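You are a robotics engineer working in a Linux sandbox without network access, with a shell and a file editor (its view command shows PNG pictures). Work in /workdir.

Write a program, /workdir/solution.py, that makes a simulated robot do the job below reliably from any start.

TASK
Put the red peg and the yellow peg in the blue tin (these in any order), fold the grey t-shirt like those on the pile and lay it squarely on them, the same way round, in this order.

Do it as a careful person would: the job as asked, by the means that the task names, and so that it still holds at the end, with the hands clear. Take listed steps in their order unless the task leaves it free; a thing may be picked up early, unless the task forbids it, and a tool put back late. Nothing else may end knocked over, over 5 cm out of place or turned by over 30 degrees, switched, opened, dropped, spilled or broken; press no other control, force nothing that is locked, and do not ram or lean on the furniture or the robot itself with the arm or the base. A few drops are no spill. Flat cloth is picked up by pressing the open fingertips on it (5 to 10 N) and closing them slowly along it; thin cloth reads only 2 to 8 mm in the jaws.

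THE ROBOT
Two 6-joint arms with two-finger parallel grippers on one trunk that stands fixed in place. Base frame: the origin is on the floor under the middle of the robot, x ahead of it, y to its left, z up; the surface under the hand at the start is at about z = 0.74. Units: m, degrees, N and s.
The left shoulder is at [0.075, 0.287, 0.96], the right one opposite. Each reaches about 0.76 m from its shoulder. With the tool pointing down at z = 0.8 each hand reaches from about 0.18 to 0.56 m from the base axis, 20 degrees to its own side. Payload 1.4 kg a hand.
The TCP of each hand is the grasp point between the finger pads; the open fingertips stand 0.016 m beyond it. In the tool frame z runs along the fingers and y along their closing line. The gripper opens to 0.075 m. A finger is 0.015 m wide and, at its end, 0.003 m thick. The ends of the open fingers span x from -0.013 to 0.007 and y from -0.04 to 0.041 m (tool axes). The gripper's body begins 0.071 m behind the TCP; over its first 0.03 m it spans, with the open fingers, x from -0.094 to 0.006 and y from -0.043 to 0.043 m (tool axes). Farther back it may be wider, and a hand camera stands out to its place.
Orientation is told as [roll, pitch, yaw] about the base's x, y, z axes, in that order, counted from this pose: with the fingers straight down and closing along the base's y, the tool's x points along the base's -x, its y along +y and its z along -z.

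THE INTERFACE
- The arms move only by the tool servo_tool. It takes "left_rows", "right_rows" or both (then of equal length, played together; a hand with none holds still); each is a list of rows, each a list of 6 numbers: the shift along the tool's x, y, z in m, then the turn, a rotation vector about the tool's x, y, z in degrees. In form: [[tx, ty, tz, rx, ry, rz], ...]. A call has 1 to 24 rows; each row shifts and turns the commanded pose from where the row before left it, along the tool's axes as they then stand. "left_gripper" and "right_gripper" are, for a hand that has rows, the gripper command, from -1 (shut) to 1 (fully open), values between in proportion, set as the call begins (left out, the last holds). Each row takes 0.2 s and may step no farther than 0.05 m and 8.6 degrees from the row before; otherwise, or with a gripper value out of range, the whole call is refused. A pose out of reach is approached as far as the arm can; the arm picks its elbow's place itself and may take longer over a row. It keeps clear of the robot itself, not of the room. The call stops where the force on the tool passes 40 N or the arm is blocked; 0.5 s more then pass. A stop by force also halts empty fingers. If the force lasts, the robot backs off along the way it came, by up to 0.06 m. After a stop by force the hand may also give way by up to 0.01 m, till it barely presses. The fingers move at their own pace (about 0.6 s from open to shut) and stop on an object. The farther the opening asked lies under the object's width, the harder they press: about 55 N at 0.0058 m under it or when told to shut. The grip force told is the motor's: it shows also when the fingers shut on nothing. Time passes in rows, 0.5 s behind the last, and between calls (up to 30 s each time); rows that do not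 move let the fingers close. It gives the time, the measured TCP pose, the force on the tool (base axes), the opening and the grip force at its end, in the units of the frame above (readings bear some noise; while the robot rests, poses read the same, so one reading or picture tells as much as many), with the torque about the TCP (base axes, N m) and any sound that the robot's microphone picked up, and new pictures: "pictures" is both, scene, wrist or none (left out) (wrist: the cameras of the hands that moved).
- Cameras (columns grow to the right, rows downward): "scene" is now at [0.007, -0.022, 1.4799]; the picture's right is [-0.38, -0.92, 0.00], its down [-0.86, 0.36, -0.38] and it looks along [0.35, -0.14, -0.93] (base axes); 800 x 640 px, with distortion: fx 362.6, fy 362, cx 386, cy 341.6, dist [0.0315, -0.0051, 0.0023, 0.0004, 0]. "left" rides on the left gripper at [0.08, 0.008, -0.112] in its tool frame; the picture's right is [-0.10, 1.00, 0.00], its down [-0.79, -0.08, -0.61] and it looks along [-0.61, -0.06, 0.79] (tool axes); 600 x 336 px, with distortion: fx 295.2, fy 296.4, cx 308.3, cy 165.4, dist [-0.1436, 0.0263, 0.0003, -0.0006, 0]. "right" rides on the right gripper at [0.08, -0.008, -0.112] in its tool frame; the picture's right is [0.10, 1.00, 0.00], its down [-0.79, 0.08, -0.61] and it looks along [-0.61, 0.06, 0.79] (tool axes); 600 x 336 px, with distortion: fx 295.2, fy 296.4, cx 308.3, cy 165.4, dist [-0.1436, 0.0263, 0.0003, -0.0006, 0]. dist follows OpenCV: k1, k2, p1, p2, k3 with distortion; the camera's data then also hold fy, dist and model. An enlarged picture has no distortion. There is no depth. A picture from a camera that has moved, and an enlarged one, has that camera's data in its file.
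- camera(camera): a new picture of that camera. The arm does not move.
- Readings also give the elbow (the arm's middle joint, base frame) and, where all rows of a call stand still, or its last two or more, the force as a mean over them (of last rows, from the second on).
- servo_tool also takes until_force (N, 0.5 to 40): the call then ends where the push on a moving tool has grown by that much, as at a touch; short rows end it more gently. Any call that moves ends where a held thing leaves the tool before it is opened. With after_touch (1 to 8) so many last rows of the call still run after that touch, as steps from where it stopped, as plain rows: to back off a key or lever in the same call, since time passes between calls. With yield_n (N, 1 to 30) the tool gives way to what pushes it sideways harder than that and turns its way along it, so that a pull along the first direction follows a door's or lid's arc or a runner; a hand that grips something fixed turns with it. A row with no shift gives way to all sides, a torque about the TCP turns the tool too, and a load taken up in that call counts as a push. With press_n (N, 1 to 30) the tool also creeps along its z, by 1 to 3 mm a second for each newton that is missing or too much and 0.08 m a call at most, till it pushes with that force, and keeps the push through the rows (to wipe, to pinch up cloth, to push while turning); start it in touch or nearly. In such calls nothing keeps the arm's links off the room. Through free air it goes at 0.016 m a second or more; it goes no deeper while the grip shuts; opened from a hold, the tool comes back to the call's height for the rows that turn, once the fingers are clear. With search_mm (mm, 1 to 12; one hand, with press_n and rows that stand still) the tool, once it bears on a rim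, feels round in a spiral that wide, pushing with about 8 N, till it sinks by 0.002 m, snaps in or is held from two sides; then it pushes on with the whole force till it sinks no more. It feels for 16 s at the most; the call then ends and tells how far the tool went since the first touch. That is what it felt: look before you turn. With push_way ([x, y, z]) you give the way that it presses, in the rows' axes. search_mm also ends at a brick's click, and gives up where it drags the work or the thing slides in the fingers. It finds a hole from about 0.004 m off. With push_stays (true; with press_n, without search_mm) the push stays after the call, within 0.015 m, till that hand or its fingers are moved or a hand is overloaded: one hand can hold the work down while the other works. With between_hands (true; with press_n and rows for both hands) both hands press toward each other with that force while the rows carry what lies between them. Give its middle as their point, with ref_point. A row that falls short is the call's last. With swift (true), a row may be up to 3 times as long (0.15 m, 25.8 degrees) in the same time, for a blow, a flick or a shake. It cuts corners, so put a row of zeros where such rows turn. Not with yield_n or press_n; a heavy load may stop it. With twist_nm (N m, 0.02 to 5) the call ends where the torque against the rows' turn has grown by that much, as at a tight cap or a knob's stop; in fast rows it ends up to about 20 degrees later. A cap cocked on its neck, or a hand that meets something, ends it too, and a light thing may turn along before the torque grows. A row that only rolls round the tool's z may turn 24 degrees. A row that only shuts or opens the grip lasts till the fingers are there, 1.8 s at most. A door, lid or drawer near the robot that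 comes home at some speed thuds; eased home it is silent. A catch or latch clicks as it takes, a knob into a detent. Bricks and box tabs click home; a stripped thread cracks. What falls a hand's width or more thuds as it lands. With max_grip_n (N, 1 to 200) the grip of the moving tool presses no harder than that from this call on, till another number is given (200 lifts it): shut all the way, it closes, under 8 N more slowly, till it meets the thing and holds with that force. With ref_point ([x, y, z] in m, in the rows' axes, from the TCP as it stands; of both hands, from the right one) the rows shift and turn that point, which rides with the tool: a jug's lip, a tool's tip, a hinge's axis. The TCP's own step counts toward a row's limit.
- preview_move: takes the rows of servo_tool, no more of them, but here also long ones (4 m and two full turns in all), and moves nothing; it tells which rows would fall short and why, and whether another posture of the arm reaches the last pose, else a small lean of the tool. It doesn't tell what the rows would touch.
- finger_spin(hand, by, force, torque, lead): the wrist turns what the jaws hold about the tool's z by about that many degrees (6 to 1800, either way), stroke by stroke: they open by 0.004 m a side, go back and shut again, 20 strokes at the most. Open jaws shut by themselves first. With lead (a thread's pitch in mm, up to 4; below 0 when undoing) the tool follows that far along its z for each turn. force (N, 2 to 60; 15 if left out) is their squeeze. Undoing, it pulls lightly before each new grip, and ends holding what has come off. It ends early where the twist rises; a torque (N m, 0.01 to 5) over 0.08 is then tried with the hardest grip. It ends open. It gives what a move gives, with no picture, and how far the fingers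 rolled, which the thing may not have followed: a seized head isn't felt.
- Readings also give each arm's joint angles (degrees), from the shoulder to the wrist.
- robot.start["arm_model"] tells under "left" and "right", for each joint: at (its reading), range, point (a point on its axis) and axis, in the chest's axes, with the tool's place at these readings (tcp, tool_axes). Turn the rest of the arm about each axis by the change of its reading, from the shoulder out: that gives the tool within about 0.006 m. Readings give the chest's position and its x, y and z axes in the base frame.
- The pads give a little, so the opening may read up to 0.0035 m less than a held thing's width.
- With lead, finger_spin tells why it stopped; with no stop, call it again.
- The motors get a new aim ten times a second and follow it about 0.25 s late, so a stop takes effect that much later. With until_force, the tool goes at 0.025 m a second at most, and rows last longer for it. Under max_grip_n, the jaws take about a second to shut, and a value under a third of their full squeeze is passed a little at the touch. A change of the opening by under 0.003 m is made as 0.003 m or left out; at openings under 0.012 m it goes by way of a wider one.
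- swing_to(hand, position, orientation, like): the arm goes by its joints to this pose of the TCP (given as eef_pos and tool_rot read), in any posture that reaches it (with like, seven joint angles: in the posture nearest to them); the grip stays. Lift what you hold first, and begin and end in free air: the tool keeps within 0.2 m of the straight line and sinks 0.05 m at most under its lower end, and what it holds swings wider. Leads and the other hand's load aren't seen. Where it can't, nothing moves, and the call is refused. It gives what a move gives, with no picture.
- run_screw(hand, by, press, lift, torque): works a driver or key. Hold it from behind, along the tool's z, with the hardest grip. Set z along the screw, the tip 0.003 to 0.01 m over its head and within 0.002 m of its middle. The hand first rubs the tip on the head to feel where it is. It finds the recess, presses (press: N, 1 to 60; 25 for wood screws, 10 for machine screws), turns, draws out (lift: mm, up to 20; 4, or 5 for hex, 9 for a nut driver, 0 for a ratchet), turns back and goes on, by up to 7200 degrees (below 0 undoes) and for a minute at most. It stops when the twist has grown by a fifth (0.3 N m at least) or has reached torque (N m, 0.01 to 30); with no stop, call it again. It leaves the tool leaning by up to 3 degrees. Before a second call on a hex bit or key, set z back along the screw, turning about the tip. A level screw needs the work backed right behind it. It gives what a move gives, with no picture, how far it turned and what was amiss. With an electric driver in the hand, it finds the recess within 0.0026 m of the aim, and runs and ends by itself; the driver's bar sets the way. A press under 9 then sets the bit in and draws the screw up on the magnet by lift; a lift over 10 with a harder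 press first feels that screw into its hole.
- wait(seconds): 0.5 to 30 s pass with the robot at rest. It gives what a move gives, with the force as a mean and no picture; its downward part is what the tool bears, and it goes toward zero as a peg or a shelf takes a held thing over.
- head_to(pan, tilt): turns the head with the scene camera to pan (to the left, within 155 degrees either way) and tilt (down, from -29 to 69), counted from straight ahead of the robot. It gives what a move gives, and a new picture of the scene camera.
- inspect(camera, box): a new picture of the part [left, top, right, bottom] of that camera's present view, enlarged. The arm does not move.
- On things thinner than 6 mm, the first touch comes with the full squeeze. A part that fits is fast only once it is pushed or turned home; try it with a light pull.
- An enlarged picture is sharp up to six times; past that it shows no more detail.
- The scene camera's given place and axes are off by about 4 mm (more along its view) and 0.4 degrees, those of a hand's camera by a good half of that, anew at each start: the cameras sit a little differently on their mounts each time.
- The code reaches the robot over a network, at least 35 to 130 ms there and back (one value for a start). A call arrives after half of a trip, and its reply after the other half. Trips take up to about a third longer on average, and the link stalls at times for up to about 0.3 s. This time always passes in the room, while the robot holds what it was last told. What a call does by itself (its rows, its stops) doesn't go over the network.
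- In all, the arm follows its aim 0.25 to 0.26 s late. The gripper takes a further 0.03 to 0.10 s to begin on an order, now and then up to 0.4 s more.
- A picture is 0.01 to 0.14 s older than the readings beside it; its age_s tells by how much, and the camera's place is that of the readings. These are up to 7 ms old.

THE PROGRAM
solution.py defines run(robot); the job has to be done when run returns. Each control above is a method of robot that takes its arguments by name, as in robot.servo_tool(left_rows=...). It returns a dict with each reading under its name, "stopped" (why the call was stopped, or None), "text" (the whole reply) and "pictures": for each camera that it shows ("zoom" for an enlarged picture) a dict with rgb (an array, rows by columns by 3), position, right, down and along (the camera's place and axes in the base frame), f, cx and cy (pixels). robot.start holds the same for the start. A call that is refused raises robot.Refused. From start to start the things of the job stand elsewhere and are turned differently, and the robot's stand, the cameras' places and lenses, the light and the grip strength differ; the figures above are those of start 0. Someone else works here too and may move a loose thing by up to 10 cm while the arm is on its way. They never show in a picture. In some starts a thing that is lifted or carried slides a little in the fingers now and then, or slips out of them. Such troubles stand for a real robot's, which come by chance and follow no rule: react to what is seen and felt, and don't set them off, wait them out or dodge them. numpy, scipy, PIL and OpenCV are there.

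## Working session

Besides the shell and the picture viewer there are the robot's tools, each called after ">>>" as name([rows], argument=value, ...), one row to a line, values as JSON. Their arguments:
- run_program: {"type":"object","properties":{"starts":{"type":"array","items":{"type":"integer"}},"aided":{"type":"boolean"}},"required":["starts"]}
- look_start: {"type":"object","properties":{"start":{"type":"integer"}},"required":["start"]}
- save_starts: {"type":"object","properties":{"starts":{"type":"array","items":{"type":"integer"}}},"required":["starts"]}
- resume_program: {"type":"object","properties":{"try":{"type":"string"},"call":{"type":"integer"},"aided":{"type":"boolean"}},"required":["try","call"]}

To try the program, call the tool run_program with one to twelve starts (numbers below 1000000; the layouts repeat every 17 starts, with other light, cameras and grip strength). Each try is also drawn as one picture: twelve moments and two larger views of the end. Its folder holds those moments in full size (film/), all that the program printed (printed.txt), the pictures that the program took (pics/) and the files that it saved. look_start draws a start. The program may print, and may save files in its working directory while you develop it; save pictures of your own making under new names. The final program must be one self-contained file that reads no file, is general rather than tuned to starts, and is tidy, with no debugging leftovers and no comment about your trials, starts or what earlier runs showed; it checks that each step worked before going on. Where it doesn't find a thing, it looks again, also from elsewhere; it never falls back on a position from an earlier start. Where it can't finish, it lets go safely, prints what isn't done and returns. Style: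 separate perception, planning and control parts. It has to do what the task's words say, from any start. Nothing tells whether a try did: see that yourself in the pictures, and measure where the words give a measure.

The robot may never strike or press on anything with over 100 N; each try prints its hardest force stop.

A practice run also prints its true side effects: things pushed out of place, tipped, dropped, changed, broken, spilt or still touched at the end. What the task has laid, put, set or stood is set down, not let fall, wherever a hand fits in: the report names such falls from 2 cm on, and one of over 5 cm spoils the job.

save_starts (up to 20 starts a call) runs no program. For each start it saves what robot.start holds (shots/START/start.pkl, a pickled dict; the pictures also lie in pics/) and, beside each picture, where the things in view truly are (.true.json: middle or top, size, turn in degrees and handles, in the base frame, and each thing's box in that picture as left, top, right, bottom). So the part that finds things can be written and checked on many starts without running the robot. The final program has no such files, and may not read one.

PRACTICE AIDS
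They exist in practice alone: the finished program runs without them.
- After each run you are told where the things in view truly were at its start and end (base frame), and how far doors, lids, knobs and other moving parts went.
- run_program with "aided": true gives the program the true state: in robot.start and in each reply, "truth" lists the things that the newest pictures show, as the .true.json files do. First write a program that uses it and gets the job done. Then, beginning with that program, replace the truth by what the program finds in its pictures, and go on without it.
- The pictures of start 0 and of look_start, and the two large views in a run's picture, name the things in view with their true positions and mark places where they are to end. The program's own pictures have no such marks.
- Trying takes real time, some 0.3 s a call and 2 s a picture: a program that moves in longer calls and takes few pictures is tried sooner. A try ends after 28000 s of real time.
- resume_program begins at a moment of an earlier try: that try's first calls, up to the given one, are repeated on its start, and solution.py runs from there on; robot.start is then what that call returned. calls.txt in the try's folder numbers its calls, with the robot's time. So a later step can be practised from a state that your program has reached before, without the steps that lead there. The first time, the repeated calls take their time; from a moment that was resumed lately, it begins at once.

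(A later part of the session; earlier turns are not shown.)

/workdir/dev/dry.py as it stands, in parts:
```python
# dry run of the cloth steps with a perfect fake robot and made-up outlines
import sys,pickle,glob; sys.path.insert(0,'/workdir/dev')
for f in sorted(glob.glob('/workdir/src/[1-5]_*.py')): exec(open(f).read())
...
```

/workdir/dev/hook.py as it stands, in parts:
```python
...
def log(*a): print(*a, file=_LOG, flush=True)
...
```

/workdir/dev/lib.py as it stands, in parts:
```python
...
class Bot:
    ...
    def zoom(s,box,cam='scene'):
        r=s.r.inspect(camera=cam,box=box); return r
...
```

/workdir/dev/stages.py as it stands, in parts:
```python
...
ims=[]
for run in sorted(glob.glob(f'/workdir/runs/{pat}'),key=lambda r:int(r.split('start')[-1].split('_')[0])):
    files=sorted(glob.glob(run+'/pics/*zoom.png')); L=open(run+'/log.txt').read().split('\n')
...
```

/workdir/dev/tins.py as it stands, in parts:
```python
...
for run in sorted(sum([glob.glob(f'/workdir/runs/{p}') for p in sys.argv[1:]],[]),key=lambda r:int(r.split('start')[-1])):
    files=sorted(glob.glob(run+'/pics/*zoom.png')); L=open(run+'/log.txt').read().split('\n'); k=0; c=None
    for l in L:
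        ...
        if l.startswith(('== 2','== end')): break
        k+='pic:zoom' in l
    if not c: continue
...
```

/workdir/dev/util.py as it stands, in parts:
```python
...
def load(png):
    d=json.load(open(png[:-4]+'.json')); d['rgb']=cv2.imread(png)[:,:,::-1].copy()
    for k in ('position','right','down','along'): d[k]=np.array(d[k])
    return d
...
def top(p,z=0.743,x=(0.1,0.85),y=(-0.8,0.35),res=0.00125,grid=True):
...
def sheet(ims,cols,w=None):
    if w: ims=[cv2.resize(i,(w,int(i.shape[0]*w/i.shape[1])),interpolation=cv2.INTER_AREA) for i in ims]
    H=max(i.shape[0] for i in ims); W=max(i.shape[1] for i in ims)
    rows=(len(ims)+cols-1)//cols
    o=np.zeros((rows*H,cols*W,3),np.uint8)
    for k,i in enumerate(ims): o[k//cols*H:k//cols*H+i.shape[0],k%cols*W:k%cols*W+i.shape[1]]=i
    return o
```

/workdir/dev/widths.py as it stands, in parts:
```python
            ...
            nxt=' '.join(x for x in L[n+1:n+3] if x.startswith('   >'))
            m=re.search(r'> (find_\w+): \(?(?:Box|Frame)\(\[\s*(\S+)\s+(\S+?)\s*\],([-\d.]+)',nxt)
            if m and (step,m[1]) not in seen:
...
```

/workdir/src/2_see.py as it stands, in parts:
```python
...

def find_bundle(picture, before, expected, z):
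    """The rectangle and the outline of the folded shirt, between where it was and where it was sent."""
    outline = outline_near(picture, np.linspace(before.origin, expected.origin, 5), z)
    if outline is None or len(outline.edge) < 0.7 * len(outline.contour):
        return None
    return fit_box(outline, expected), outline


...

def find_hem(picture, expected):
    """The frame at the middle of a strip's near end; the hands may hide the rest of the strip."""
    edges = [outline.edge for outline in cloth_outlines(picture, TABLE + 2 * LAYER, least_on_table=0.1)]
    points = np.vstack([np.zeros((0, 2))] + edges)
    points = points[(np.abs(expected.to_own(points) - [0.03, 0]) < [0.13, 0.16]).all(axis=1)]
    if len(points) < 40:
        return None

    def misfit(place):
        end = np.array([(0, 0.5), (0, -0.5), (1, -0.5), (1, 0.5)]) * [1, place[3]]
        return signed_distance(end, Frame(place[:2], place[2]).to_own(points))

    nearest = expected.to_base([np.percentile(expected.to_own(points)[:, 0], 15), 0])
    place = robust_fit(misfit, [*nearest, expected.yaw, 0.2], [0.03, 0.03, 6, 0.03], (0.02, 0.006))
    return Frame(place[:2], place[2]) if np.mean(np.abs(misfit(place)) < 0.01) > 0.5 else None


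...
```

View /workdir/tmp/a.png

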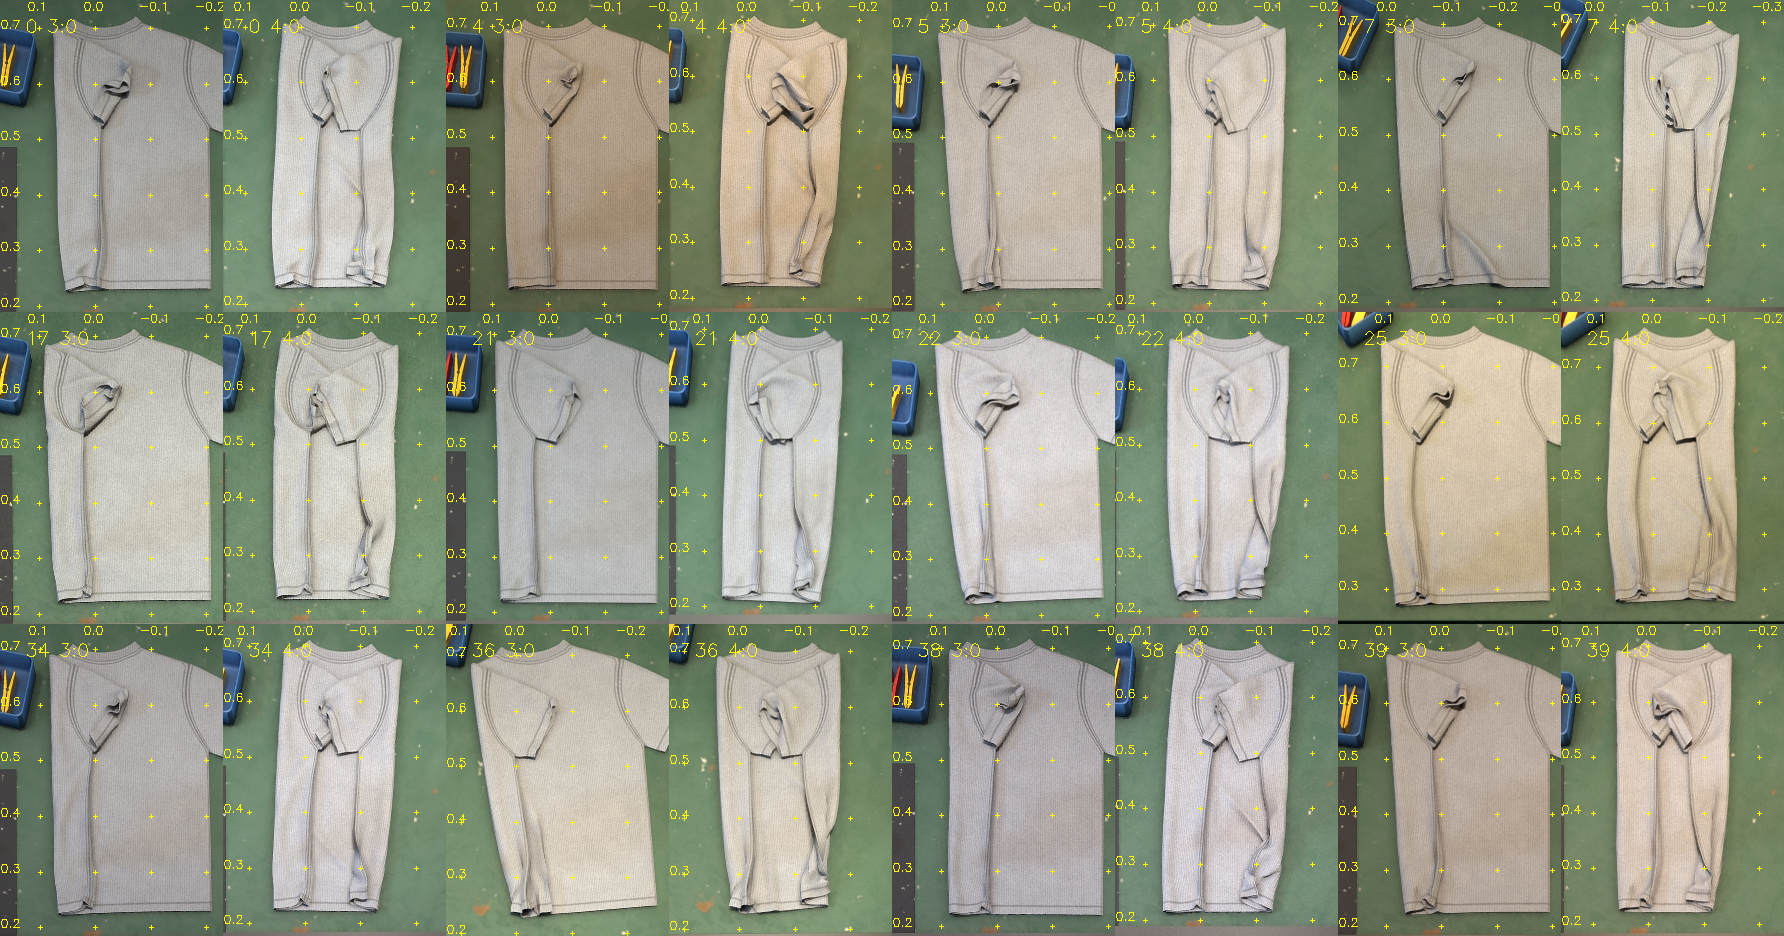

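```bash
cd /workdir && for s in 36 22 7; do echo "#### $s"; sed -n '/^== 2/,/^== 3/p' runs/039_start$s/log.txt | grep -v "^      T" | grep -v " P $" | cut -c1-200 | sed 's/servo //' | awk 'NR>2' | grep -v inspe | head -42 | tail -n +3; done
```

```text
#### 36
   > plan_work_place: Frame([ 0.23 -0.04],0.0)
 49   71.2 r24 [ 0.328 -0.031  0.861] [ -8. -21.  -0.] F[0. 0. 0.] w40.0 g0 
 50   72.8 r5 [0.263 0.038 0.781] [  0. -25.  -1.] F[-1. -1.  0.] w40.0 g0 
      d r[-5. -7. -2.]
 51    0.0 camer pic:right 
   > fit [7. 3. 0.] [-0.2 -0.8  1.7] 132 0.95
 52   74.0 r3 [0.264 0.045 0.755] [  0. -25.   0.] F[0. 0. 2.] w40.0 g0 
      d r[ 3.  3. -0.]
 53   75.0 r2 [0.259 0.041 0.749] [ -0. -25.  -0.] F[ 4.  3. -1.] w40.0 g0 
      d r[-2. -2. -4.]
      d r[ 0.  2. -7.]
 57   84.2 r1 [0.256 0.044 0.735] [ -0. -27.   0.] F[-0. -2.  9.] w3.9 g17 
 58   88.8 l19 [0.594 0.136 0.793] [-19.  21.  -1.] F[-0. -0.  0.] w40.3 g0 
      d l[-13.  -1.   5.]
 59    0.0 camer pic:left 
   > fit [-2.  5. -4.] [0.3 2.2 0.5] 82 1.0
 60   90.0 l3 [0.616 0.129 0.761] [-18.  23.   0.] F[-6.  2.  0.] w40.3 g0 
      d l[ 7. -3. -0.]
 61   91.0 l2 [0.608 0.132 0.753] [-18.  21.  -0.] F[ 6. -2. -1.] w40.3 g0 
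      d l[-1.  0. -6.]
      d l[ 2. -1. -4.]
 65  100.0 l1 [0.612 0.126 0.745] [-17.  23.  -1.] F[-6.  1.  5.] w2.2 g52 
 66  105.9 l24 [ 0.597 -0.027  0.818] [-26.  36.   2.] F[ 0. -0. -0.] w2.2 g52 r24 [0.26  0.022 0.761] [  4. -10.  40.] F[0. 0. 2.] w3.6 g16 
 67  107.4 l5 [ 0.601 -0.065  0.759] [-30.  40.   2.] F[-5.  4.  1.] w2.2 g52 r5 [0.256 0.014 0.75 ] [ 6. -8. 48.] F[ 1. -3. 10.] w3.9 g17 
      d l[ -1.   9. -11.] r[1. 9. 3.]
 68  108.2 l1 [ 0.603 -0.073  0.765] [-30.  42.   1.] F[-0.  1. -0.] w2.2 g52 r1 [0.256 0.012 0.751] [ 6. -8. 48.] F[2. 2. 6.] w3.9 g17 
      d l[ 1.  1. -6.] r[2. 7. 5.]
 69  109.1 l1 [ 0.603 -0.075  0.764] [-31.  42.   0.] F[ 6. -4.  0.] w28.3 g0 r1 [0.256 0.016 0.757] [ 6. -7. 49.] F[ 1.  1. 11.] w26.9 g0 
 70  110.7 l4 [ 0.601 -0.096  0.833] [-32.  46.   0.] F[ 4. -3. -0.] w28.3 g0 r4 [ 0.257 -0.01   0.803] [ 5. -5. 43.] F[ 1. -1. -1.] w27.7 g0 
      d l[-2. -2.  1.] r[  1.  -7. -22.]
== 3 fold its right side in; after call 70; tin=Box([0.746  0.1337],-10.2,[0.104 0.094]) shirt=Frame([ 0.23 -0.04],0.0) bundle=None pile=None
#### 22
   > plan_work_place: Frame([ 0.23  -0.015],0.0)
 47   68.4 r24 [ 0.243 -0.04   0.855] [ -3. -23.  -1.] F[-0.  1.  0.] w40.0 g0 
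 48   69.6 r3 [ 0.215 -0.016  0.783] [  1. -25.  -1.] F[-0.  0.  1.] w40.0 g0 
      d r[-4. -3.  2.]
 49    0.0 camer pic:right 
 50   70.8 r3 [ 0.22  -0.012  0.754] [  0. -24.   0.] F[-2. -2.  2.] w40.0 g0 
      d r[ 1.  1. -3.]
      d r[-3.  1. -7.]
 54   80.5 r1 [ 0.211 -0.013  0.737] [ -1. -28.   0.] F[2. 0. 8.] w3.8 g12 
 55   85.1 l19 [0.549 0.072 0.794] [-19.  19.  -0.] F[-0.  1.  2.] w40.0 g0 
      d l[-9. -6.  7.]
 56    0.0 camer pic:left 
   > fit [ 1. -1. -4.] [3.1 1.7 0. ] 73 1.0
 57   86.5 l3 [0.563 0.077 0.761] [-18.  21.  -0.] F[0. 0. 2.] w40.0 g0 
      d l[ 6. -2.  1.]
 58   87.4 l2 [0.559 0.077 0.757] [-18.  21.  -0.] F[ 2. -1.  0.] w40.0 g0 
      d l[ 2. -1. -2.]
      d l[-1.  0. -4.]
 62   92.8 l1 [0.558 0.075 0.745] [-17.  20.  -0.] F[ 1. -2. 11.] w2.3 g57 
 63   98.6 l24 [0.598 0.076 0.859] [-20.  31.   1.] F[-0. -0.  1.] w2.3 g58 r24 [0.268 0.078 0.778] [ 4. -8. 37.] F[ 1.  2. -1.] w3.5 g11 
 64  101.2 l10 [ 0.596 -0.034  0.763] [-29.  38.   1.] F[ 1. -0. -0.] w2.3 g58 r10 [0.266 0.038 0.75 ] [ 5. -7. 46.] F[ 0. -1.  5.] w3.8 g14 
      d l[-4.  9. -8.] r[ 4.  5. -1.]
 65  102.0 l1 [ 0.6   -0.042  0.768] [-30.  40.   0.] F[ 2. -1. -0.] w2.3 g58 r1 [0.265 0.036 0.751] [ 5. -6. 46.] F[2. 2. 1.] w3.8 g13 
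      d l[ 0.  0. -3.] r[ 3.  4. -0.]
 66  103.0 l1 [ 0.601 -0.045  0.77 ] [-31.  41.   0.] F[ 2. -2. -0.] w28.1 g0 r1 [0.265 0.04  0.757] [ 6. -7. 48.] F[-0. -0.  5.] w27.5 g0 
 67  104.4 l4 [ 0.602 -0.067  0.836] [-32.  45.   0.] F[ 1. -0. -1.] w28.1 g0 r4 [0.265 0.017 0.813] [ 5. -6. 45.] F[-0. -0. -1.] w27.8 g0 
      d l[ 1. -3. -3.] r[ -0.  -3. -12.]
== 3 fold its right side in; after call 67; tin=Box([0.5864 0.1743],-6.1,[0.104 0.094]) shirt=Frame([ 0.23  -0.015],0.0) bundle=None pile=None
#### 7
   > plan_work_place: Frame([ 0.23  -0.115],0.0)
 49   72.6 r24 [ 0.232 -0.081  0.85 ] [ -3. -23.  -1.] F[-0. -1.  1.] w40.0 g0 
 50   73.8 r3 [ 0.207 -0.062  0.779] [  0. -25.  -2.] F[-0.  1.  0.] w40.0 g0 
      d r[-8. -8. -1.]
 51    0.0 camer pic:right 
   > fit [-1.  4.  1.] [0.3 0.3 0.1] 19 0.37
 52   75.1 r3 [ 0.218 -0.052  0.754] [  0. -24.   1.] F[-1. -1.  1.] w40.0 g0 
      d r[ 3.  2. -2.]
      d r[-2.  1. -6.]
 56   84.8 r1 [ 0.209 -0.056  0.738] [ -1. -27.  -1.] F[ 2. -1.  8.] w3.7 g8 
 57   89.4 l19 [0.545 0.036 0.789] [-19.  18.   0.] F[-1.  0.  2.] w39.9 g0 
      d l[-11.   2.   2.]
 58    0.0 camer pic:left 
   > fit [-0. -8. -1.] [-1.9  0.6  2.8] 95 0.96
 59   90.7 l3 [0.561 0.037 0.757] [-18.  21.  -0.] F[-1.  0.  1.] w39.9 g0 
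      d l[ 5. -4. -0.]
 60   91.8 l2 [0.558 0.04  0.753] [-18.  20.  -0.] F[ 2. -1. -0.] w39.9 g0 
      d l[ 2. -2. -2.]
      d l[-4.  2. -5.]
 64  101.2 l1 [0.556 0.039 0.74 ] [-18.  20.  -1.] F[-1.  1.  8.] w3.6 g9 
 65  107.1 l24 [ 0.596 -0.046  0.843] [-23.  42.   1.] F[-5.  2. -0.] w3.4 g10 r24 [ 0.267 -0.033  0.776] [ 5. -9. 39.] F[ 1.  1. -1.] w3.6 g7 
 66  109.3 l8 [ 0.598 -0.129  0.759] [-30.  52.   0.] F[-2.  2.  2.] w3.4 g9 r8 [ 0.266 -0.061  0.749] [ 5. -8. 47.] F[-0. -1.  5.] w3.4 g7 
      d l[-3.  7. -8.] r[ 3.  6. -0.]
 67  110.4 l1 [ 0.603 -0.138  0.769] [-30.  54.   0.] F[-0.  1.  1.] w3.4 g8 r1 [ 0.265 -0.063  0.749] [ 5. -7. 47.] F[1. 2. 1.] w3.4 g6 
      d l[ 2. -2.  1.] r[3. 4. 0.]
 68  111.4 l1 [ 0.603 -0.138  0.768] [-30.  54.   1.] F[-0.  1.  1.] w27.4 g0 r1 [ 0.264 -0.058  0.757] [ 6. -7. 49.] F[2. 1. 7.] w26.8 g0 
 69  112.8 l4 [ 0.599 -0.158  0.829] [-31.  60.   1.] F[ 5. -3. -1.] w27.4 g0 r4 [ 0.265 -0.082  0.811] [ 5. -5. 45.] F[ 0. -1. -2.] w27.4 g0 
      d l[-4. -0. -7.] r[  0.  -3. -13.]
== 3 fold its right side in; after call 69; tin=Box([0.6811 0.0805],-22.8,[0.104 0.094]) shirt=Frame([ 0.23  -0.115],0.0) bundle=None pile=None
```

```bash
cd /workdir && for r in 026_start0 032_start0 033_start0 034_start0; do echo $r; grep -n "hem_angles" runs/$r/solution.py | cut -c1-220; done; ls runs | sed 's/_start.*//' | uniq -c | tr '\n' ' '; python dev/stages.py '03[23]_start*' 0.28 0.0018 4:0 8
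```

```text
026_start0
032_start0
904:    sleeve_angles, hem_angles = {"left": ((-18, 20), (0, -25)), "right": ((18, 22), (-45, 20))}[hand]
907:    return {OTHER[hand]: hand_pose(OTHER[hand], hem_tip, *hem_angles, level=True, under=sleeve), hand: sleeve}
033_start0
874:    sleeve_angles, hem_angles = {"left": ((-18, 20), (0, -25)), "right": ((18, 22), (-45, 20))}[hand]
877:    return {OTHER[hand]: hand_pose(OTHER[hand], hem_tip, *hem_angles, level=True, under=sleeve), hand: sleeve}
883:    hem_angles = {"left": ((5, -5, 35), (5, -5, 45)), "right": RIGHT_HEM}[side]
888:            (OTHER[side], folds[0] - 0.002 * sign, 0.04, 0.004, 0.002, hem_angles)):
034_start0
887:    sleeve_angles, hem_angles, inset = {"left": ((-18, 20), (0, -25), 0), "right": ((18, 22), (-55, 25), 0.009)}[hand]
891:    return {OTHER[hand]: hand_pose(OTHER[hand], hem_tip, *hem_angles, level=True, under=sleeve), hand: sleeve}
899:        hem_angles, hem_slack = ((5, -10, 35), (5, -12, 45)), 0.002
902:        hem_angles, hem_slack = ((yaw, 35, 0), (yaw, 42, -10)), 0.008
906:            (OTHER[side], folds[0], 0.04, 0.004, hem_slack, hem_angles)):
      1 002       1 003       1 004       1 005       1 006       1 007       1 008       1 009       1 010       1 011       1 012       1 013       1 014       1 015       1 016       1 017       1 018       1 019       1 020       1 021       3 022       1 023       9 024       8 025       3 026       4 027       1 028       6 029       1 030       6 031       6 032       9 033      12 034       1 035       1 036       1 037      12 039 
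```

View /workdir/tmp/a.png

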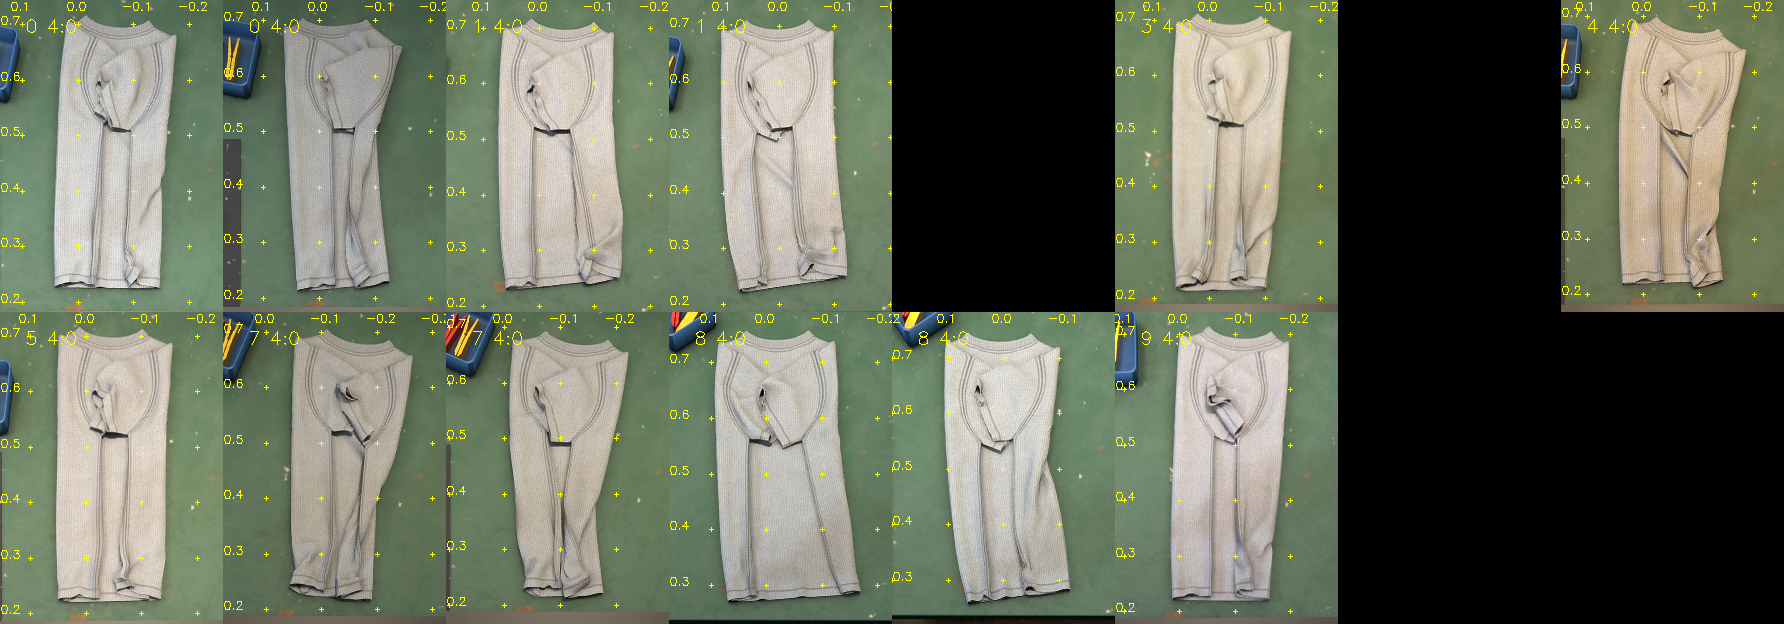

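```bash
cd /workdir && grep -n -A3 "RIGHT_HEM" runs/033_start0/solution.py | tail -8 | cut -c1-260; sed -n '908,925p' runs/032_start0/solution.py | cut -c1-200; for s in 0 5 9 7; do echo "# $s"; sed -n '/^== 3/,/^== 4/p' runs/033_start$s/log.txt | grep "servo l" | tail -5 | cut -c1-190; done
```

```text
1405-TURN_INSET=np.array([0.045,0.035])
--
1407:    global RIGHT_HEM,RIGHT_DRAG,SHOULDER_REACH,FROM_SIDE,SPLAY,INSIDE,LEAN,END_OPENING,TAUT,OVERLAP,LAYING,AWAY,LET_GO
1408-    n=[0,1,3,7,8,9,2,4,5].index(which(job))
1409:    RIGHT_HEM=[((-50,10,-20),(-10,-5,-45)),((-40,10,-20),(35,-15,-30)),((-65,35,0),(-65,42,-10))][n%3]
1410-    V=n//3
1411-    if V==1: SHOULDER_REACH,FROM_SIDE,SPLAY,LAYING=0.61,0.014,15,(-90,25,35)
1412-    if V==2: SPLAY,FROM_SIDE,LAYING=45,0.0,(-115,20,25)


def plan_left_fold(shirt, place, pinches):
    """Lift the left side, drag the shirt to its place by it, and fold it in."""
    jobs = {"left": (SLEEVE_GRIP, (0.372, 0.222), 0.115, 0.107, (-15, 28, 0), (-30, 40, 0)),
            "right": (HEM_GRIP, (0.034, 0.149), 0.04, 0.1, (5, -5, 35), (5, -5, 45))}
    paths = {}
    for hand, (grip, held, height, fold, dragging, laying) in jobs.items():
        start = shirt.to_base([grip[0], grip[1] - hanging_loss(height)])
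        drag = at_height(np.linspace(start, place.to_base(held), 3), TABLE + height)
        arc = flap_arc(place, grip - [0, GATHERED], fold, FOLD_ANGLES[2:])
        paths[hand] = (hand_path(hand, drag, pinches[hand].angles, dragging)
                       + hand_path(hand, arc, dragging, laying))
    return paths


def plan_right_fold(shirt, left_fold, pinches):
    """Fold the right side in, so that the strip is as wide as the shirts of the pile."""
# 0
 91  162.0 servo l24 [ 0.271 -0.092  0.758] [-16.  -4. -38.] F[ 0. -1.  0.] w2.6 g9 r24 [ 0.59  -0.059  0.772] [28. 36. -1.] F[ 0. -0.  1.] w3.2 g10 
 92  163.0 servo l1 [ 0.27  -0.092  0.753] [-10.  -6. -43.] F[ 2. -0.  0.] w2.5 g8 r1 [ 0.594 -0.051  0.756] [30. 39. -1.] F[-0.  0.  2.] w3.2 g11 
 93  163.9 servo l1 [ 0.273 -0.101  0.756] [-10.  -5. -44.] F[ 0.  0. -0.] w2.5 g8 r1 [ 0.596 -0.045  0.759] [30. 40. -0.] F[-2. -2.  0.] w3.2 g11 
 94  164.9 servo l1 [ 0.274 -0.106  0.761] [-10.  -5. -46.] F[0. 0. 2.] w28.3 g0 r1 [ 0.596 -0.044  0.76 ] [30. 40.  0.] F[ 2.  0. -0.] w28.2 g0 
 95  166.3 servo l4 [ 0.275 -0.087  0.825] [ -9.  -5. -45.] F[-0.  0. -2.] w28.5 g0 r4 [ 0.599 -0.02   0.827] [31. 41.  0.] F[ 1. -1. -2.] w28.2 g0 
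# 5
 86  151.3 servo l24 [ 0.257 -0.098  0.772] [-65.  38.  -6.] F[ 1. -2. -2.] w2.2 g58 r24 [ 0.587 -0.056  0.793] [28. 36. -1.] F[-1. -1.  1.] w3.5 g25 
 87  152.2 servo l2 [ 0.259 -0.089  0.756] [-64.  40.  -9.] F[-0.  1.  2.] w2.2 g58 r2 [ 0.586 -0.045  0.757] [30. 38. -1.] F[0. 0. 4.] w3.5 g25 
 88  153.1 servo l1 [ 0.26  -0.097  0.76 ] [-65.  42. -10.] F[1. 0. 1.] w2.2 g58 r1 [ 0.59  -0.036  0.763] [30. 40. -0.] F[-0.  0.  2.] w3.5 g24 
 89  158.6 servo l1 [ 0.258 -0.097  0.759] [-65.  42. -10.] F[ 0. -0.  1.] w28.3 g0 r1 [ 0.588 -0.034  0.762] [30. 40.  0.] F[2. 0. 0.] w28.5 g0 
 90  160.0 servo l4 [ 0.26  -0.081  0.826] [-66.  44. -10.] F[ 0. -0. -1.] w28.3 g0 r4 [ 0.59 -0.01  0.83] [32. 42. -0.] F[-0. -0. -1.] w28.5 g0 
# 9
 91  157.1 servo l24 [ 0.258 -0.132  0.774] [-64.  35.  -6.] F[ 2. -2. -1.] w4.1 g9 r24 [ 0.579 -0.096  0.802] [26. 34. -0.] F[-1.  0.  1.] w3.6 g16 
 92  158.4 servo l4 [ 0.259 -0.118  0.754] [-64.  38. -10.] F[-0.  0.  2.] w4.1 g10 r4 [ 0.581 -0.071  0.75 ] [29. 37. -1.] F[0. 0. 0.] w3.6 g16 
 93  159.2 servo l1 [ 0.261 -0.129  0.756] [-65.  41. -10.] F[-1.  1.  1.] w4.1 g9 r1 [ 0.584 -0.064  0.755] [30. 40.  0.] F[ 3.  0. -1.] w3.6 g16 
 94  160.1 servo l1 [ 0.262 -0.131  0.758] [-65.  42. -11.] F[0. 1. 1.] w28.1 g0 r1 [ 0.586 -0.062  0.756] [30. 40.  0.] F[ 3.  1. -0.] w27.6 g0 
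 95  161.5 servo l4 [ 0.265 -0.116  0.826] [-65.  44. -10.] F[ 0. -0. -2.] w28.1 g0 r4 [ 0.59  -0.037  0.826] [32. 42. -0.] F[ 0. -0. -1.] w27.6 g0 
# 7
 89  155.8 servo l24 [ 0.267 -0.179  0.772] [-16.   3. -38.] F[ 2. -3. -1.] w3.7 g13 r24 [ 0.58  -0.168  0.805] [26. 35. -2.] F[ 0. -2.  0.] w3.7 g9 
 90  157.2 servo l4 [ 0.266 -0.165  0.752] [-10.  -6. -41.] F[0. 0. 2.] w3.7 g13 r4 [ 0.583 -0.143  0.757] [30. 38. -2.] F[-0. -0.  3.] w3.7 g9 
 91  158.2 servo l1 [ 0.267 -0.176  0.755] [-10.  -6. -44.] F[-2.  2.  2.] w3.6 g13 r1 [ 0.584 -0.135  0.761] [31. 40. -0.] F[ 1.  0. -1.] w3.7 g9 
 92  159.2 servo l1 [ 0.268 -0.179  0.758] [-10.  -6. -45.] F[-3.  3.  3.] w27.6 g0 r1 [ 0.583 -0.132  0.762] [31. 40.  0.] F[-1. -1. -1.] w27.8 g0 
 93  160.7 servo l4 [ 0.268 -0.159  0.82 ] [ -9.  -6. -46.] F[-0.  0. -1.] w27.6 g0 r4 [ 0.588 -0.11   0.832] [32. 42. -1.] F[-0.  1. -1.] w27.8 g0 
```

```bash
cd /workdir && cat > dev/parts.py <<'E'
import sys,re; sys.path.insert(0,'/workdir/dev')
from util import *
# usage: parts.py pattern step u v halfx halfy res cols : a part of the shirt (hem frame) at the first zoom of a step
pat,step=sys.argv[1:3]; u,v,hx,hy,res=map(float,sys.argv[3:8]); ims=[]
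for run in sorted(glob.glob(f'/workdir/runs/{pat}'),key=lambda r:int(r.split('start')[-1])):
    files=sorted(glob.glob(run+'/pics/*zoom.png')); L=open(run+'/log.txt').read().split('\n'); k=0; s=None
    for n,l in enumerate(L):
        if l.startswith('=='): s=l.split()[1].strip(';')
        if 'pic:zoom' in l:
            m=re.search(r'> (find_\w+): \(?(?:Box|Frame)\(\[\s*(\S+)\s+(\S+?)\s*\],([-\d.]+)',' '.join(L[n+1:n+3]))
            if s==step and m:
                c=[float(m[2])+u-(0.238 if m[1]=='find_bundle' else 0),float(m[3])+v]
                im=top(load(files[k]),0.748,(c[0]-hx,c[0]+hx),(c[1]-hy,c[1]+hy),res=res,grid=False)
                im=np.uint8(np.clip(im*(235./max(np.percentile(im,99.3),1)),0,255))
                T=[x for x in L[n+1:n+3] if x.startswith('      T')]; z=re.search(r"\], (0\.\d+), \[\[",T[0])[1] if T else ''
                w=[x for x in L[:n] if ' r1 ' in x and 'servo l1' in x and 'w2' in x or ' r1 ' in x and 'servo l1' in x and 'w3' in x]
                w=[re.findall(r' w(\S+)',x) for x in L[:n] if x.count(' w')==2 and float(re.findall(r' w(\S+)',x)[0])<8]
                cv2.putText(im,f"{run.split('start')[-1]} {z} {' '.join(w[-1]) if w else ''}",(3,14),0,0.5,(0,0,255),1); ims.append(im); break
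            k+=1
cv2.imwrite(f'/workdir/tmp/{sys.argv[9] if len(sys.argv)>9 else "a"}.png',sheet(ims,int(sys.argv[8])))
E
python dev/parts.py '039_start*' 3 0.36 0.02 0.1 0.11 0.0008 6 b; python dev/parts.py '039_start*' 4 0.36 0.0 0.1 0.11 0.0008 6 c; python -c "
import cv2,numpy as np
a,b=cv2.imread('/workdir/tmp/b.png'),cv2.imread('/workdir/tmp/c.png'); w=min(a.shape[1],b.shape[1]); cv2.imwrite('/workdir/tmp/a.png',np.vstack([a[:,:w],b[:,:w]]))"
```

```text
(no output)
```

View /workdir/tmp/a.png

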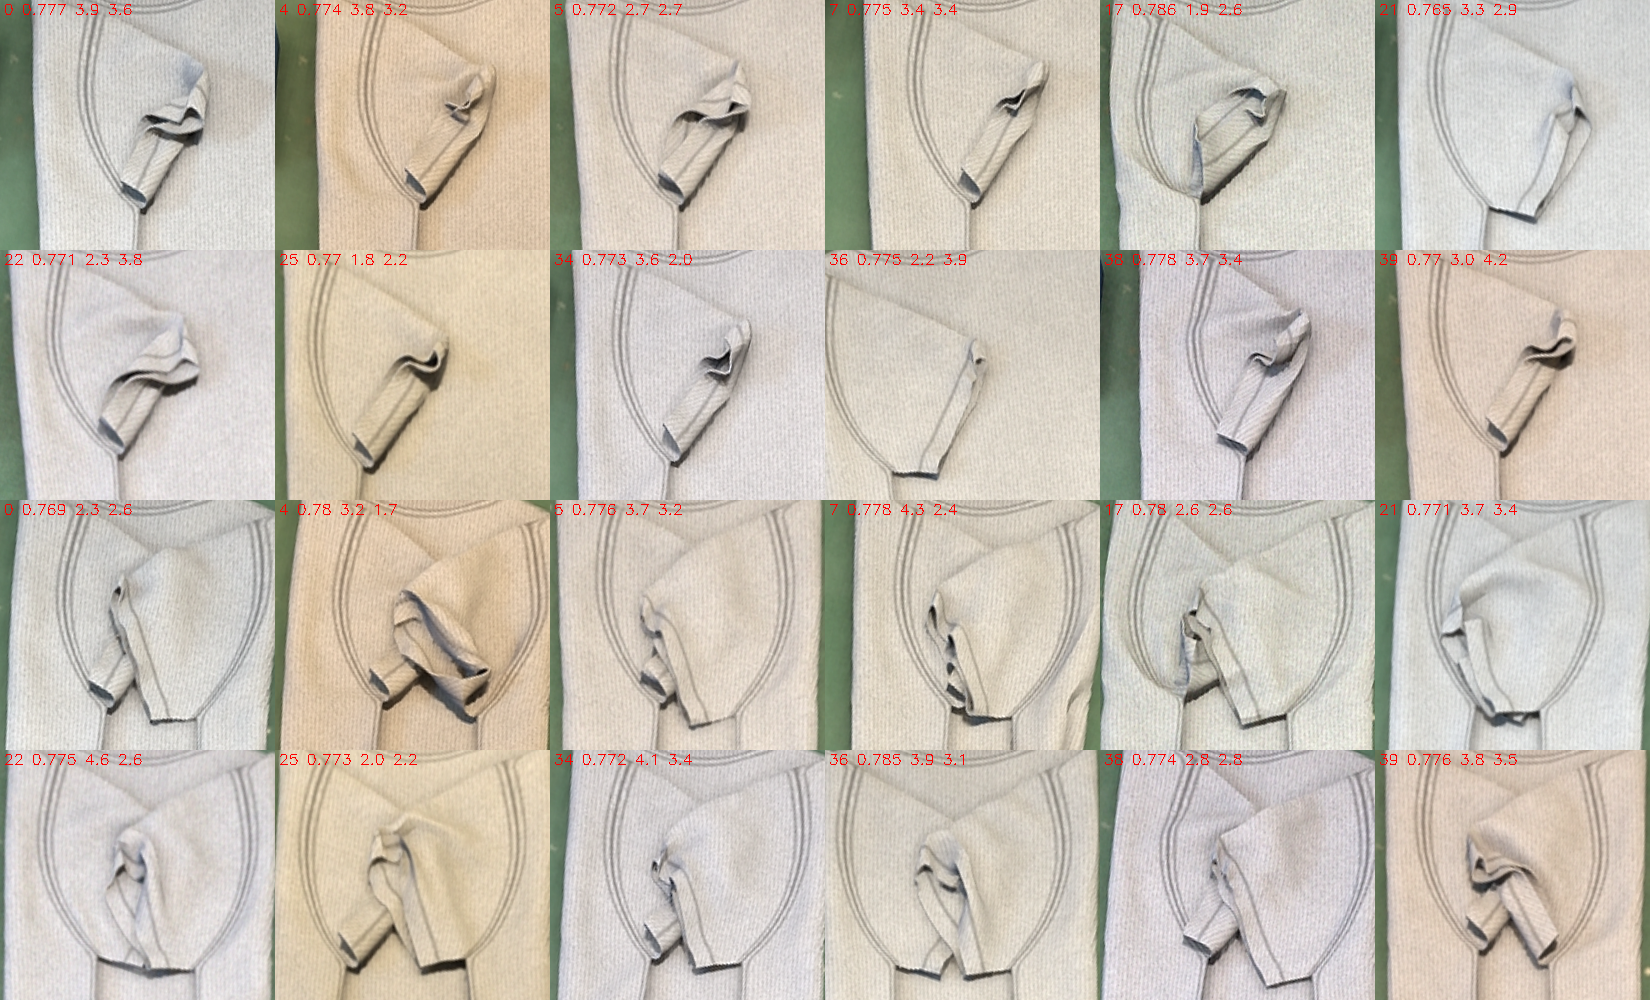

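```bash
cd /workdir && cat > dev/heights.py <<'E'
import sys,glob,numpy as np
for run in sorted(glob.glob(f'/workdir/runs/{sys.argv[1]}'),key=lambda r:int(r.split('start')[-1])):
    out=run.split('start')[-1].rjust(4); last=None
    for l in open(run+'/log.txt'):
        if l.startswith('=='): step=l.split()[1].strip(';')
        if l.startswith('      T') and step in '3 4 5 6 7 end'.split():
            sh=[t for t in eval('['+l[8:].replace(') (','),(')+']') if t[0]=='grey t-shirt']
            if sh:
                t=sh[0]; C=np.array(t[4])[:,:2]; n=np.array(t[2][:2]); c=np.array(t[5][:2])
                s=f" {step}:{round((t[3]-(0.781 if step=='end' else 0.74))*1000)}"
                if step not in '34':
                    import cv2
                    (cx,cy),sz,a=cv2.minAreaRect(np.float32(C*1000)); u=n-c; A=np.radians(a+90*np.arange(4)); A=A[np.argmax(np.cos(A)*u[0]+np.sin(A)*u[1])]
                    d=n*1000-C.mean(0)*1000; s+=f"({-np.sin(A)*d[0]+np.cos(A)*d[1]:+.0f})"
                if s!=last: out+=s
                last=s
    print(out)
E
python dev/heights.py '039_start*'; python - <<'E'
import json
t=json.load(open('/workdir/shots/0/pics/000_scene.true.json'))
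for x in (t if isinstance(t,list) else t.get('things',t)):
    if 'shirt' in x['name']: print(x)
E
```

```text
   0 3:37 4:29 4:242 5:38(-24) 5:36(-23) 5:31(-23) 6:30(-25) 6:31(-26) 7:31(-24) end:33(-30)
   4 3:34 4:40 4:255 5:42(-22) 5:42(-21) 5:37(-20) 6:32(-9) 6:32(-10) end:38(-24)
   5 3:32 4:36 4:235 5:38(+11) 5:37(+14) 5:33(+16) 6:33(+13) end:34(-2)
   7 3:35 4:38 4:39 4:245 5:49(-15) 5:49(-16) 5:42(-12) 6:41(-13) 6:41(-14) end:43(-23)
  17 3:46 4:40 4:39 4:244 5:37(+1) 5:34(+3) 5:33(+7) 6:33(+5) end:44(-3)
  21 3:25 4:31 4:33 4:244 5:47(+5) 5:47(+1) 5:40(+4) 6:40(+3) end:41(-2)
  22 3:31 4:35 4:34 4:244 5:39(-13) 5:37(-11) 5:37(-9) 6:37(-8) 7:37(-1) end:35(-11)
  25 3:30 4:33 4:34 4:235 5:36(-4) 5:37(-5) 5:35(+3) 6:35(+1) end:36(-8)
  34 3:33 4:32 4:242 5:40(-2) 5:32(-7) 5:31(-9) 6:31(-7) end:34(-17)
  36 3:35 4:45 4:39 4:237 5:37(+16) 5:36(+18) 5:35(+20) 6:34(+19) end:40(+8)
  38 3:38 4:34 4:243 5:37(-17) 5:37(-18) 5:35(-15) 6:35(-19) end:35(-21)
  39 3:30 4:36 4:35 4:240 5:42(+10) 5:37(+17) 5:34(+21) 6:30(+16) end:38(+11)
{'name': 'grey t-shirt', 'centre': [0.444, -0.18, 0.742], 'corners': [[0.571, 0.095, 0.743], [0.184, 0.002, 0.743], [0.184, -0.362, 0.742], [0.571, -0.455, 0.743]], 'top_z': 0.747, 'own_corners': [[0.184, -0.362, 0.742], [0.184, 0.002, 0.743], [0.571, 0.095, 0.743], [0.571, -0.455, 0.743]], 'lies_open': 1.0, 'neck': [0.668, -0.18, 0.742], 'box': [256, 198, 501, 405]}
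{'name': 'folded grey t-shirt', 'centre': [0.317, -0.538, 0.771], 'size': [0.215, 0.244, 0.021], 'yaw': -91.0, 'tilt': 0, 'foot_top_z': [0.761, 0.781], 'box': [487, 218, 560, 316]}
```

```bash
cd /workdir && cat > dev/hang.py <<'E'
import sys,re; sys.path.insert(0,'/workdir/dev')
from util import *
ims=[]
for run in sorted(glob.glob(f'/workdir/runs/{sys.argv[1]}'),key=lambda r:int(r.split('start')[-1])):
    files=sorted(glob.glob(run+'/pics/*zoom.png')); L=open(run+'/log.txt').read().split('\n'); k=0
    for n,l in enumerate(L):
        if 'pic:zoom' in l:
            if 'find_hem' in ' '.join(L[n+1:n+3]):
                i=cv2.imread(files[k]); i=np.uint8(np.clip(i*(235./np.percentile(i,99)),0,255)); cv2.putText(i,run.split('start')[-1],(5,50),0,2,(0,0,255),3); ims.append(i)
            k+=1
cv2.imwrite('/workdir/tmp/a.png',sheet(ims,6,300))
E
python dev/hang.py '039_start*'
```

```text
(no output)
```

View /workdir/tmp/a.png

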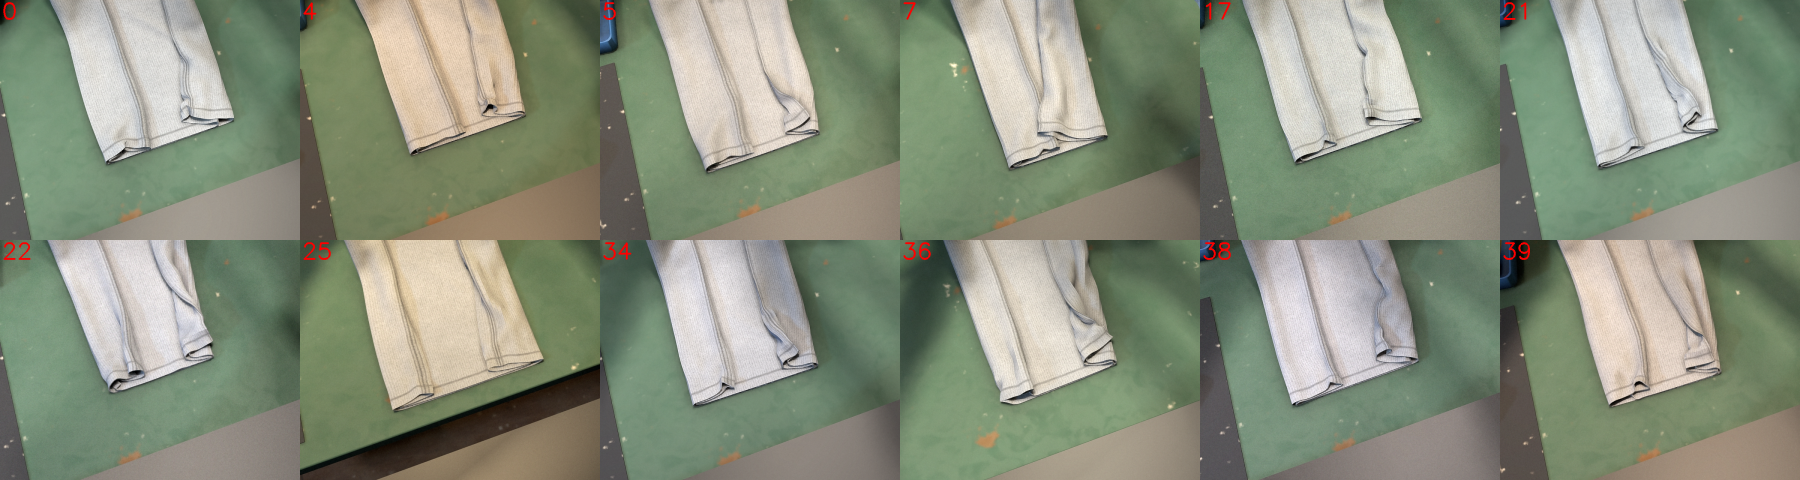

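```bash
cd /workdir && for r in 032 033 034; do python dev/parts.py "${r}_start*" 4 0.1 0.0 0.13 0.13 0.0014 12 p$r; done; python -c "
import cv2,numpy as np
ims=[cv2.imread(f'/workdir/tmp/p{r}.png') for r in ('032','033','034')]; w=max(i.shape[1] for i in ims)
cv2.imwrite('/workdir/tmp/a.png',np.vstack([np.pad(i,((0,0),(0,w-i.shape[1]),(0,0))) for i in ims])[:,:186*11])"; sed -n '925,940p' runs/032_start0/solution.py | cut -c1-200; grep -n "HEM_GRIP =" runs/03[234]_start0/solution.py
```

```text
    """Fold the right side in, so that the strip is as wide as the shirts of the pile."""
    fold = np.clip(np.interp(SLEEVE_GRIP[0], [0, NECK], left_fold) - FOLDED_SIZE[1], -0.125, -0.095)
    sleeve = hand_path("right", flap_arc(shirt, held_spot(shirt, pinches["right"]), fold, FOLD_ANGLES),
                       pinches["right"].angles, (30, 40, 0))
    hem = hand_path("left", flap_arc(shirt, held_spot(shirt, pinches["left"]) + [0.005, 0], -0.097, FOLD_ANGLES),
                    pinches["left"].angles, (35, -15, -30), under=sleeve)
    return {"left": hem, "right": sleeve}


def turning_spots(yaw):
    """Where the hands press on the strip, from its middle, for a quarter turn from that yaw on."""
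    spot = np.array([0.11, -0.045 if wrap(yaw) > -45 and wrap(yaw) < 90 else 0.045])
    return {"right": spot, "left": -spot}


def plan_turning_way(strip, near_end, room, things):
runs/032_start0/solution.py:842:SLEEVE_GRIP, HEM_GRIP = np.array([0.37, 0.262]), np.array([0.03, 0.173])
runs/033_start0/solution.py:819:SLEEVE_GRIP, HEM_GRIP = np.array([0.37, 0.262]), np.array([0.03, 0.173])
runs/034_start0/solution.py:823:SLEEVE_GRIP, HEM_GRIP = np.array([0.37, 0.262]), np.array([0.03, 0.173])Traceback (most recent call last):
  File "/workdir/dev/parts.py", line 15, in <module>
    T=[x for x in L[n+1:n+3] if x.startswith('      T')]; z=re.search(r"\], (0\.\d+), \[\[",T[0])[1] if T else ''
                                                            ~~~~~~~~~~~~~~~~~~~~~~~~~~~~~~~~~~~~~^^^
TypeError: 'NoneType' object is not subscriptable
Traceback (most recent call last):
  File "/workdir/dev/parts.py", line 15, in <module>
    T=[x for x in L[n+1:n+3] if x.startswith('      T')]; z=re.search(r"\], (0\.\d+), \[\[",T[0])[1] if T else ''
                                                            ~~~~~~~~~~~~~~~~~~~~~~~~~~~~~~~~~~~~~^^^
TypeError: 'NoneType' object is not subscriptable
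[ WARN:0@0.007] global loadsave.cpp:275 findDecoder imread_('/workdir/tmp/p032.png'): can't open/read file: check file path/integrity
[ WARN:0@0.007] global loadsave.cpp:275 findDecoder imread_('/workdir/tmp/p033.png'): can't open/read file: check file path/integrity
Traceback (most recent call last):
  File "<string>", line 3, in <module>
    ims=[cv2.imread(f'/workdir/tmp/p{r}.png') for r in ('032','033','034')]; w=max(i.shape[1] for i in ims)
                                                                               ~~~^^^^^^^^^^^^^^^^^^^^^^^^^
  File "<string>", line 3, in <genexpr>
    ims=[cv2.imread(f'/workdir/tmp/p{r}.png') for r in ('032','033','034')]; w=max(i.shape[1] for i in ims)
                                                                                   ^^^^^^^
AttributeError: 'NoneType' object has no attribute 'shape'
```

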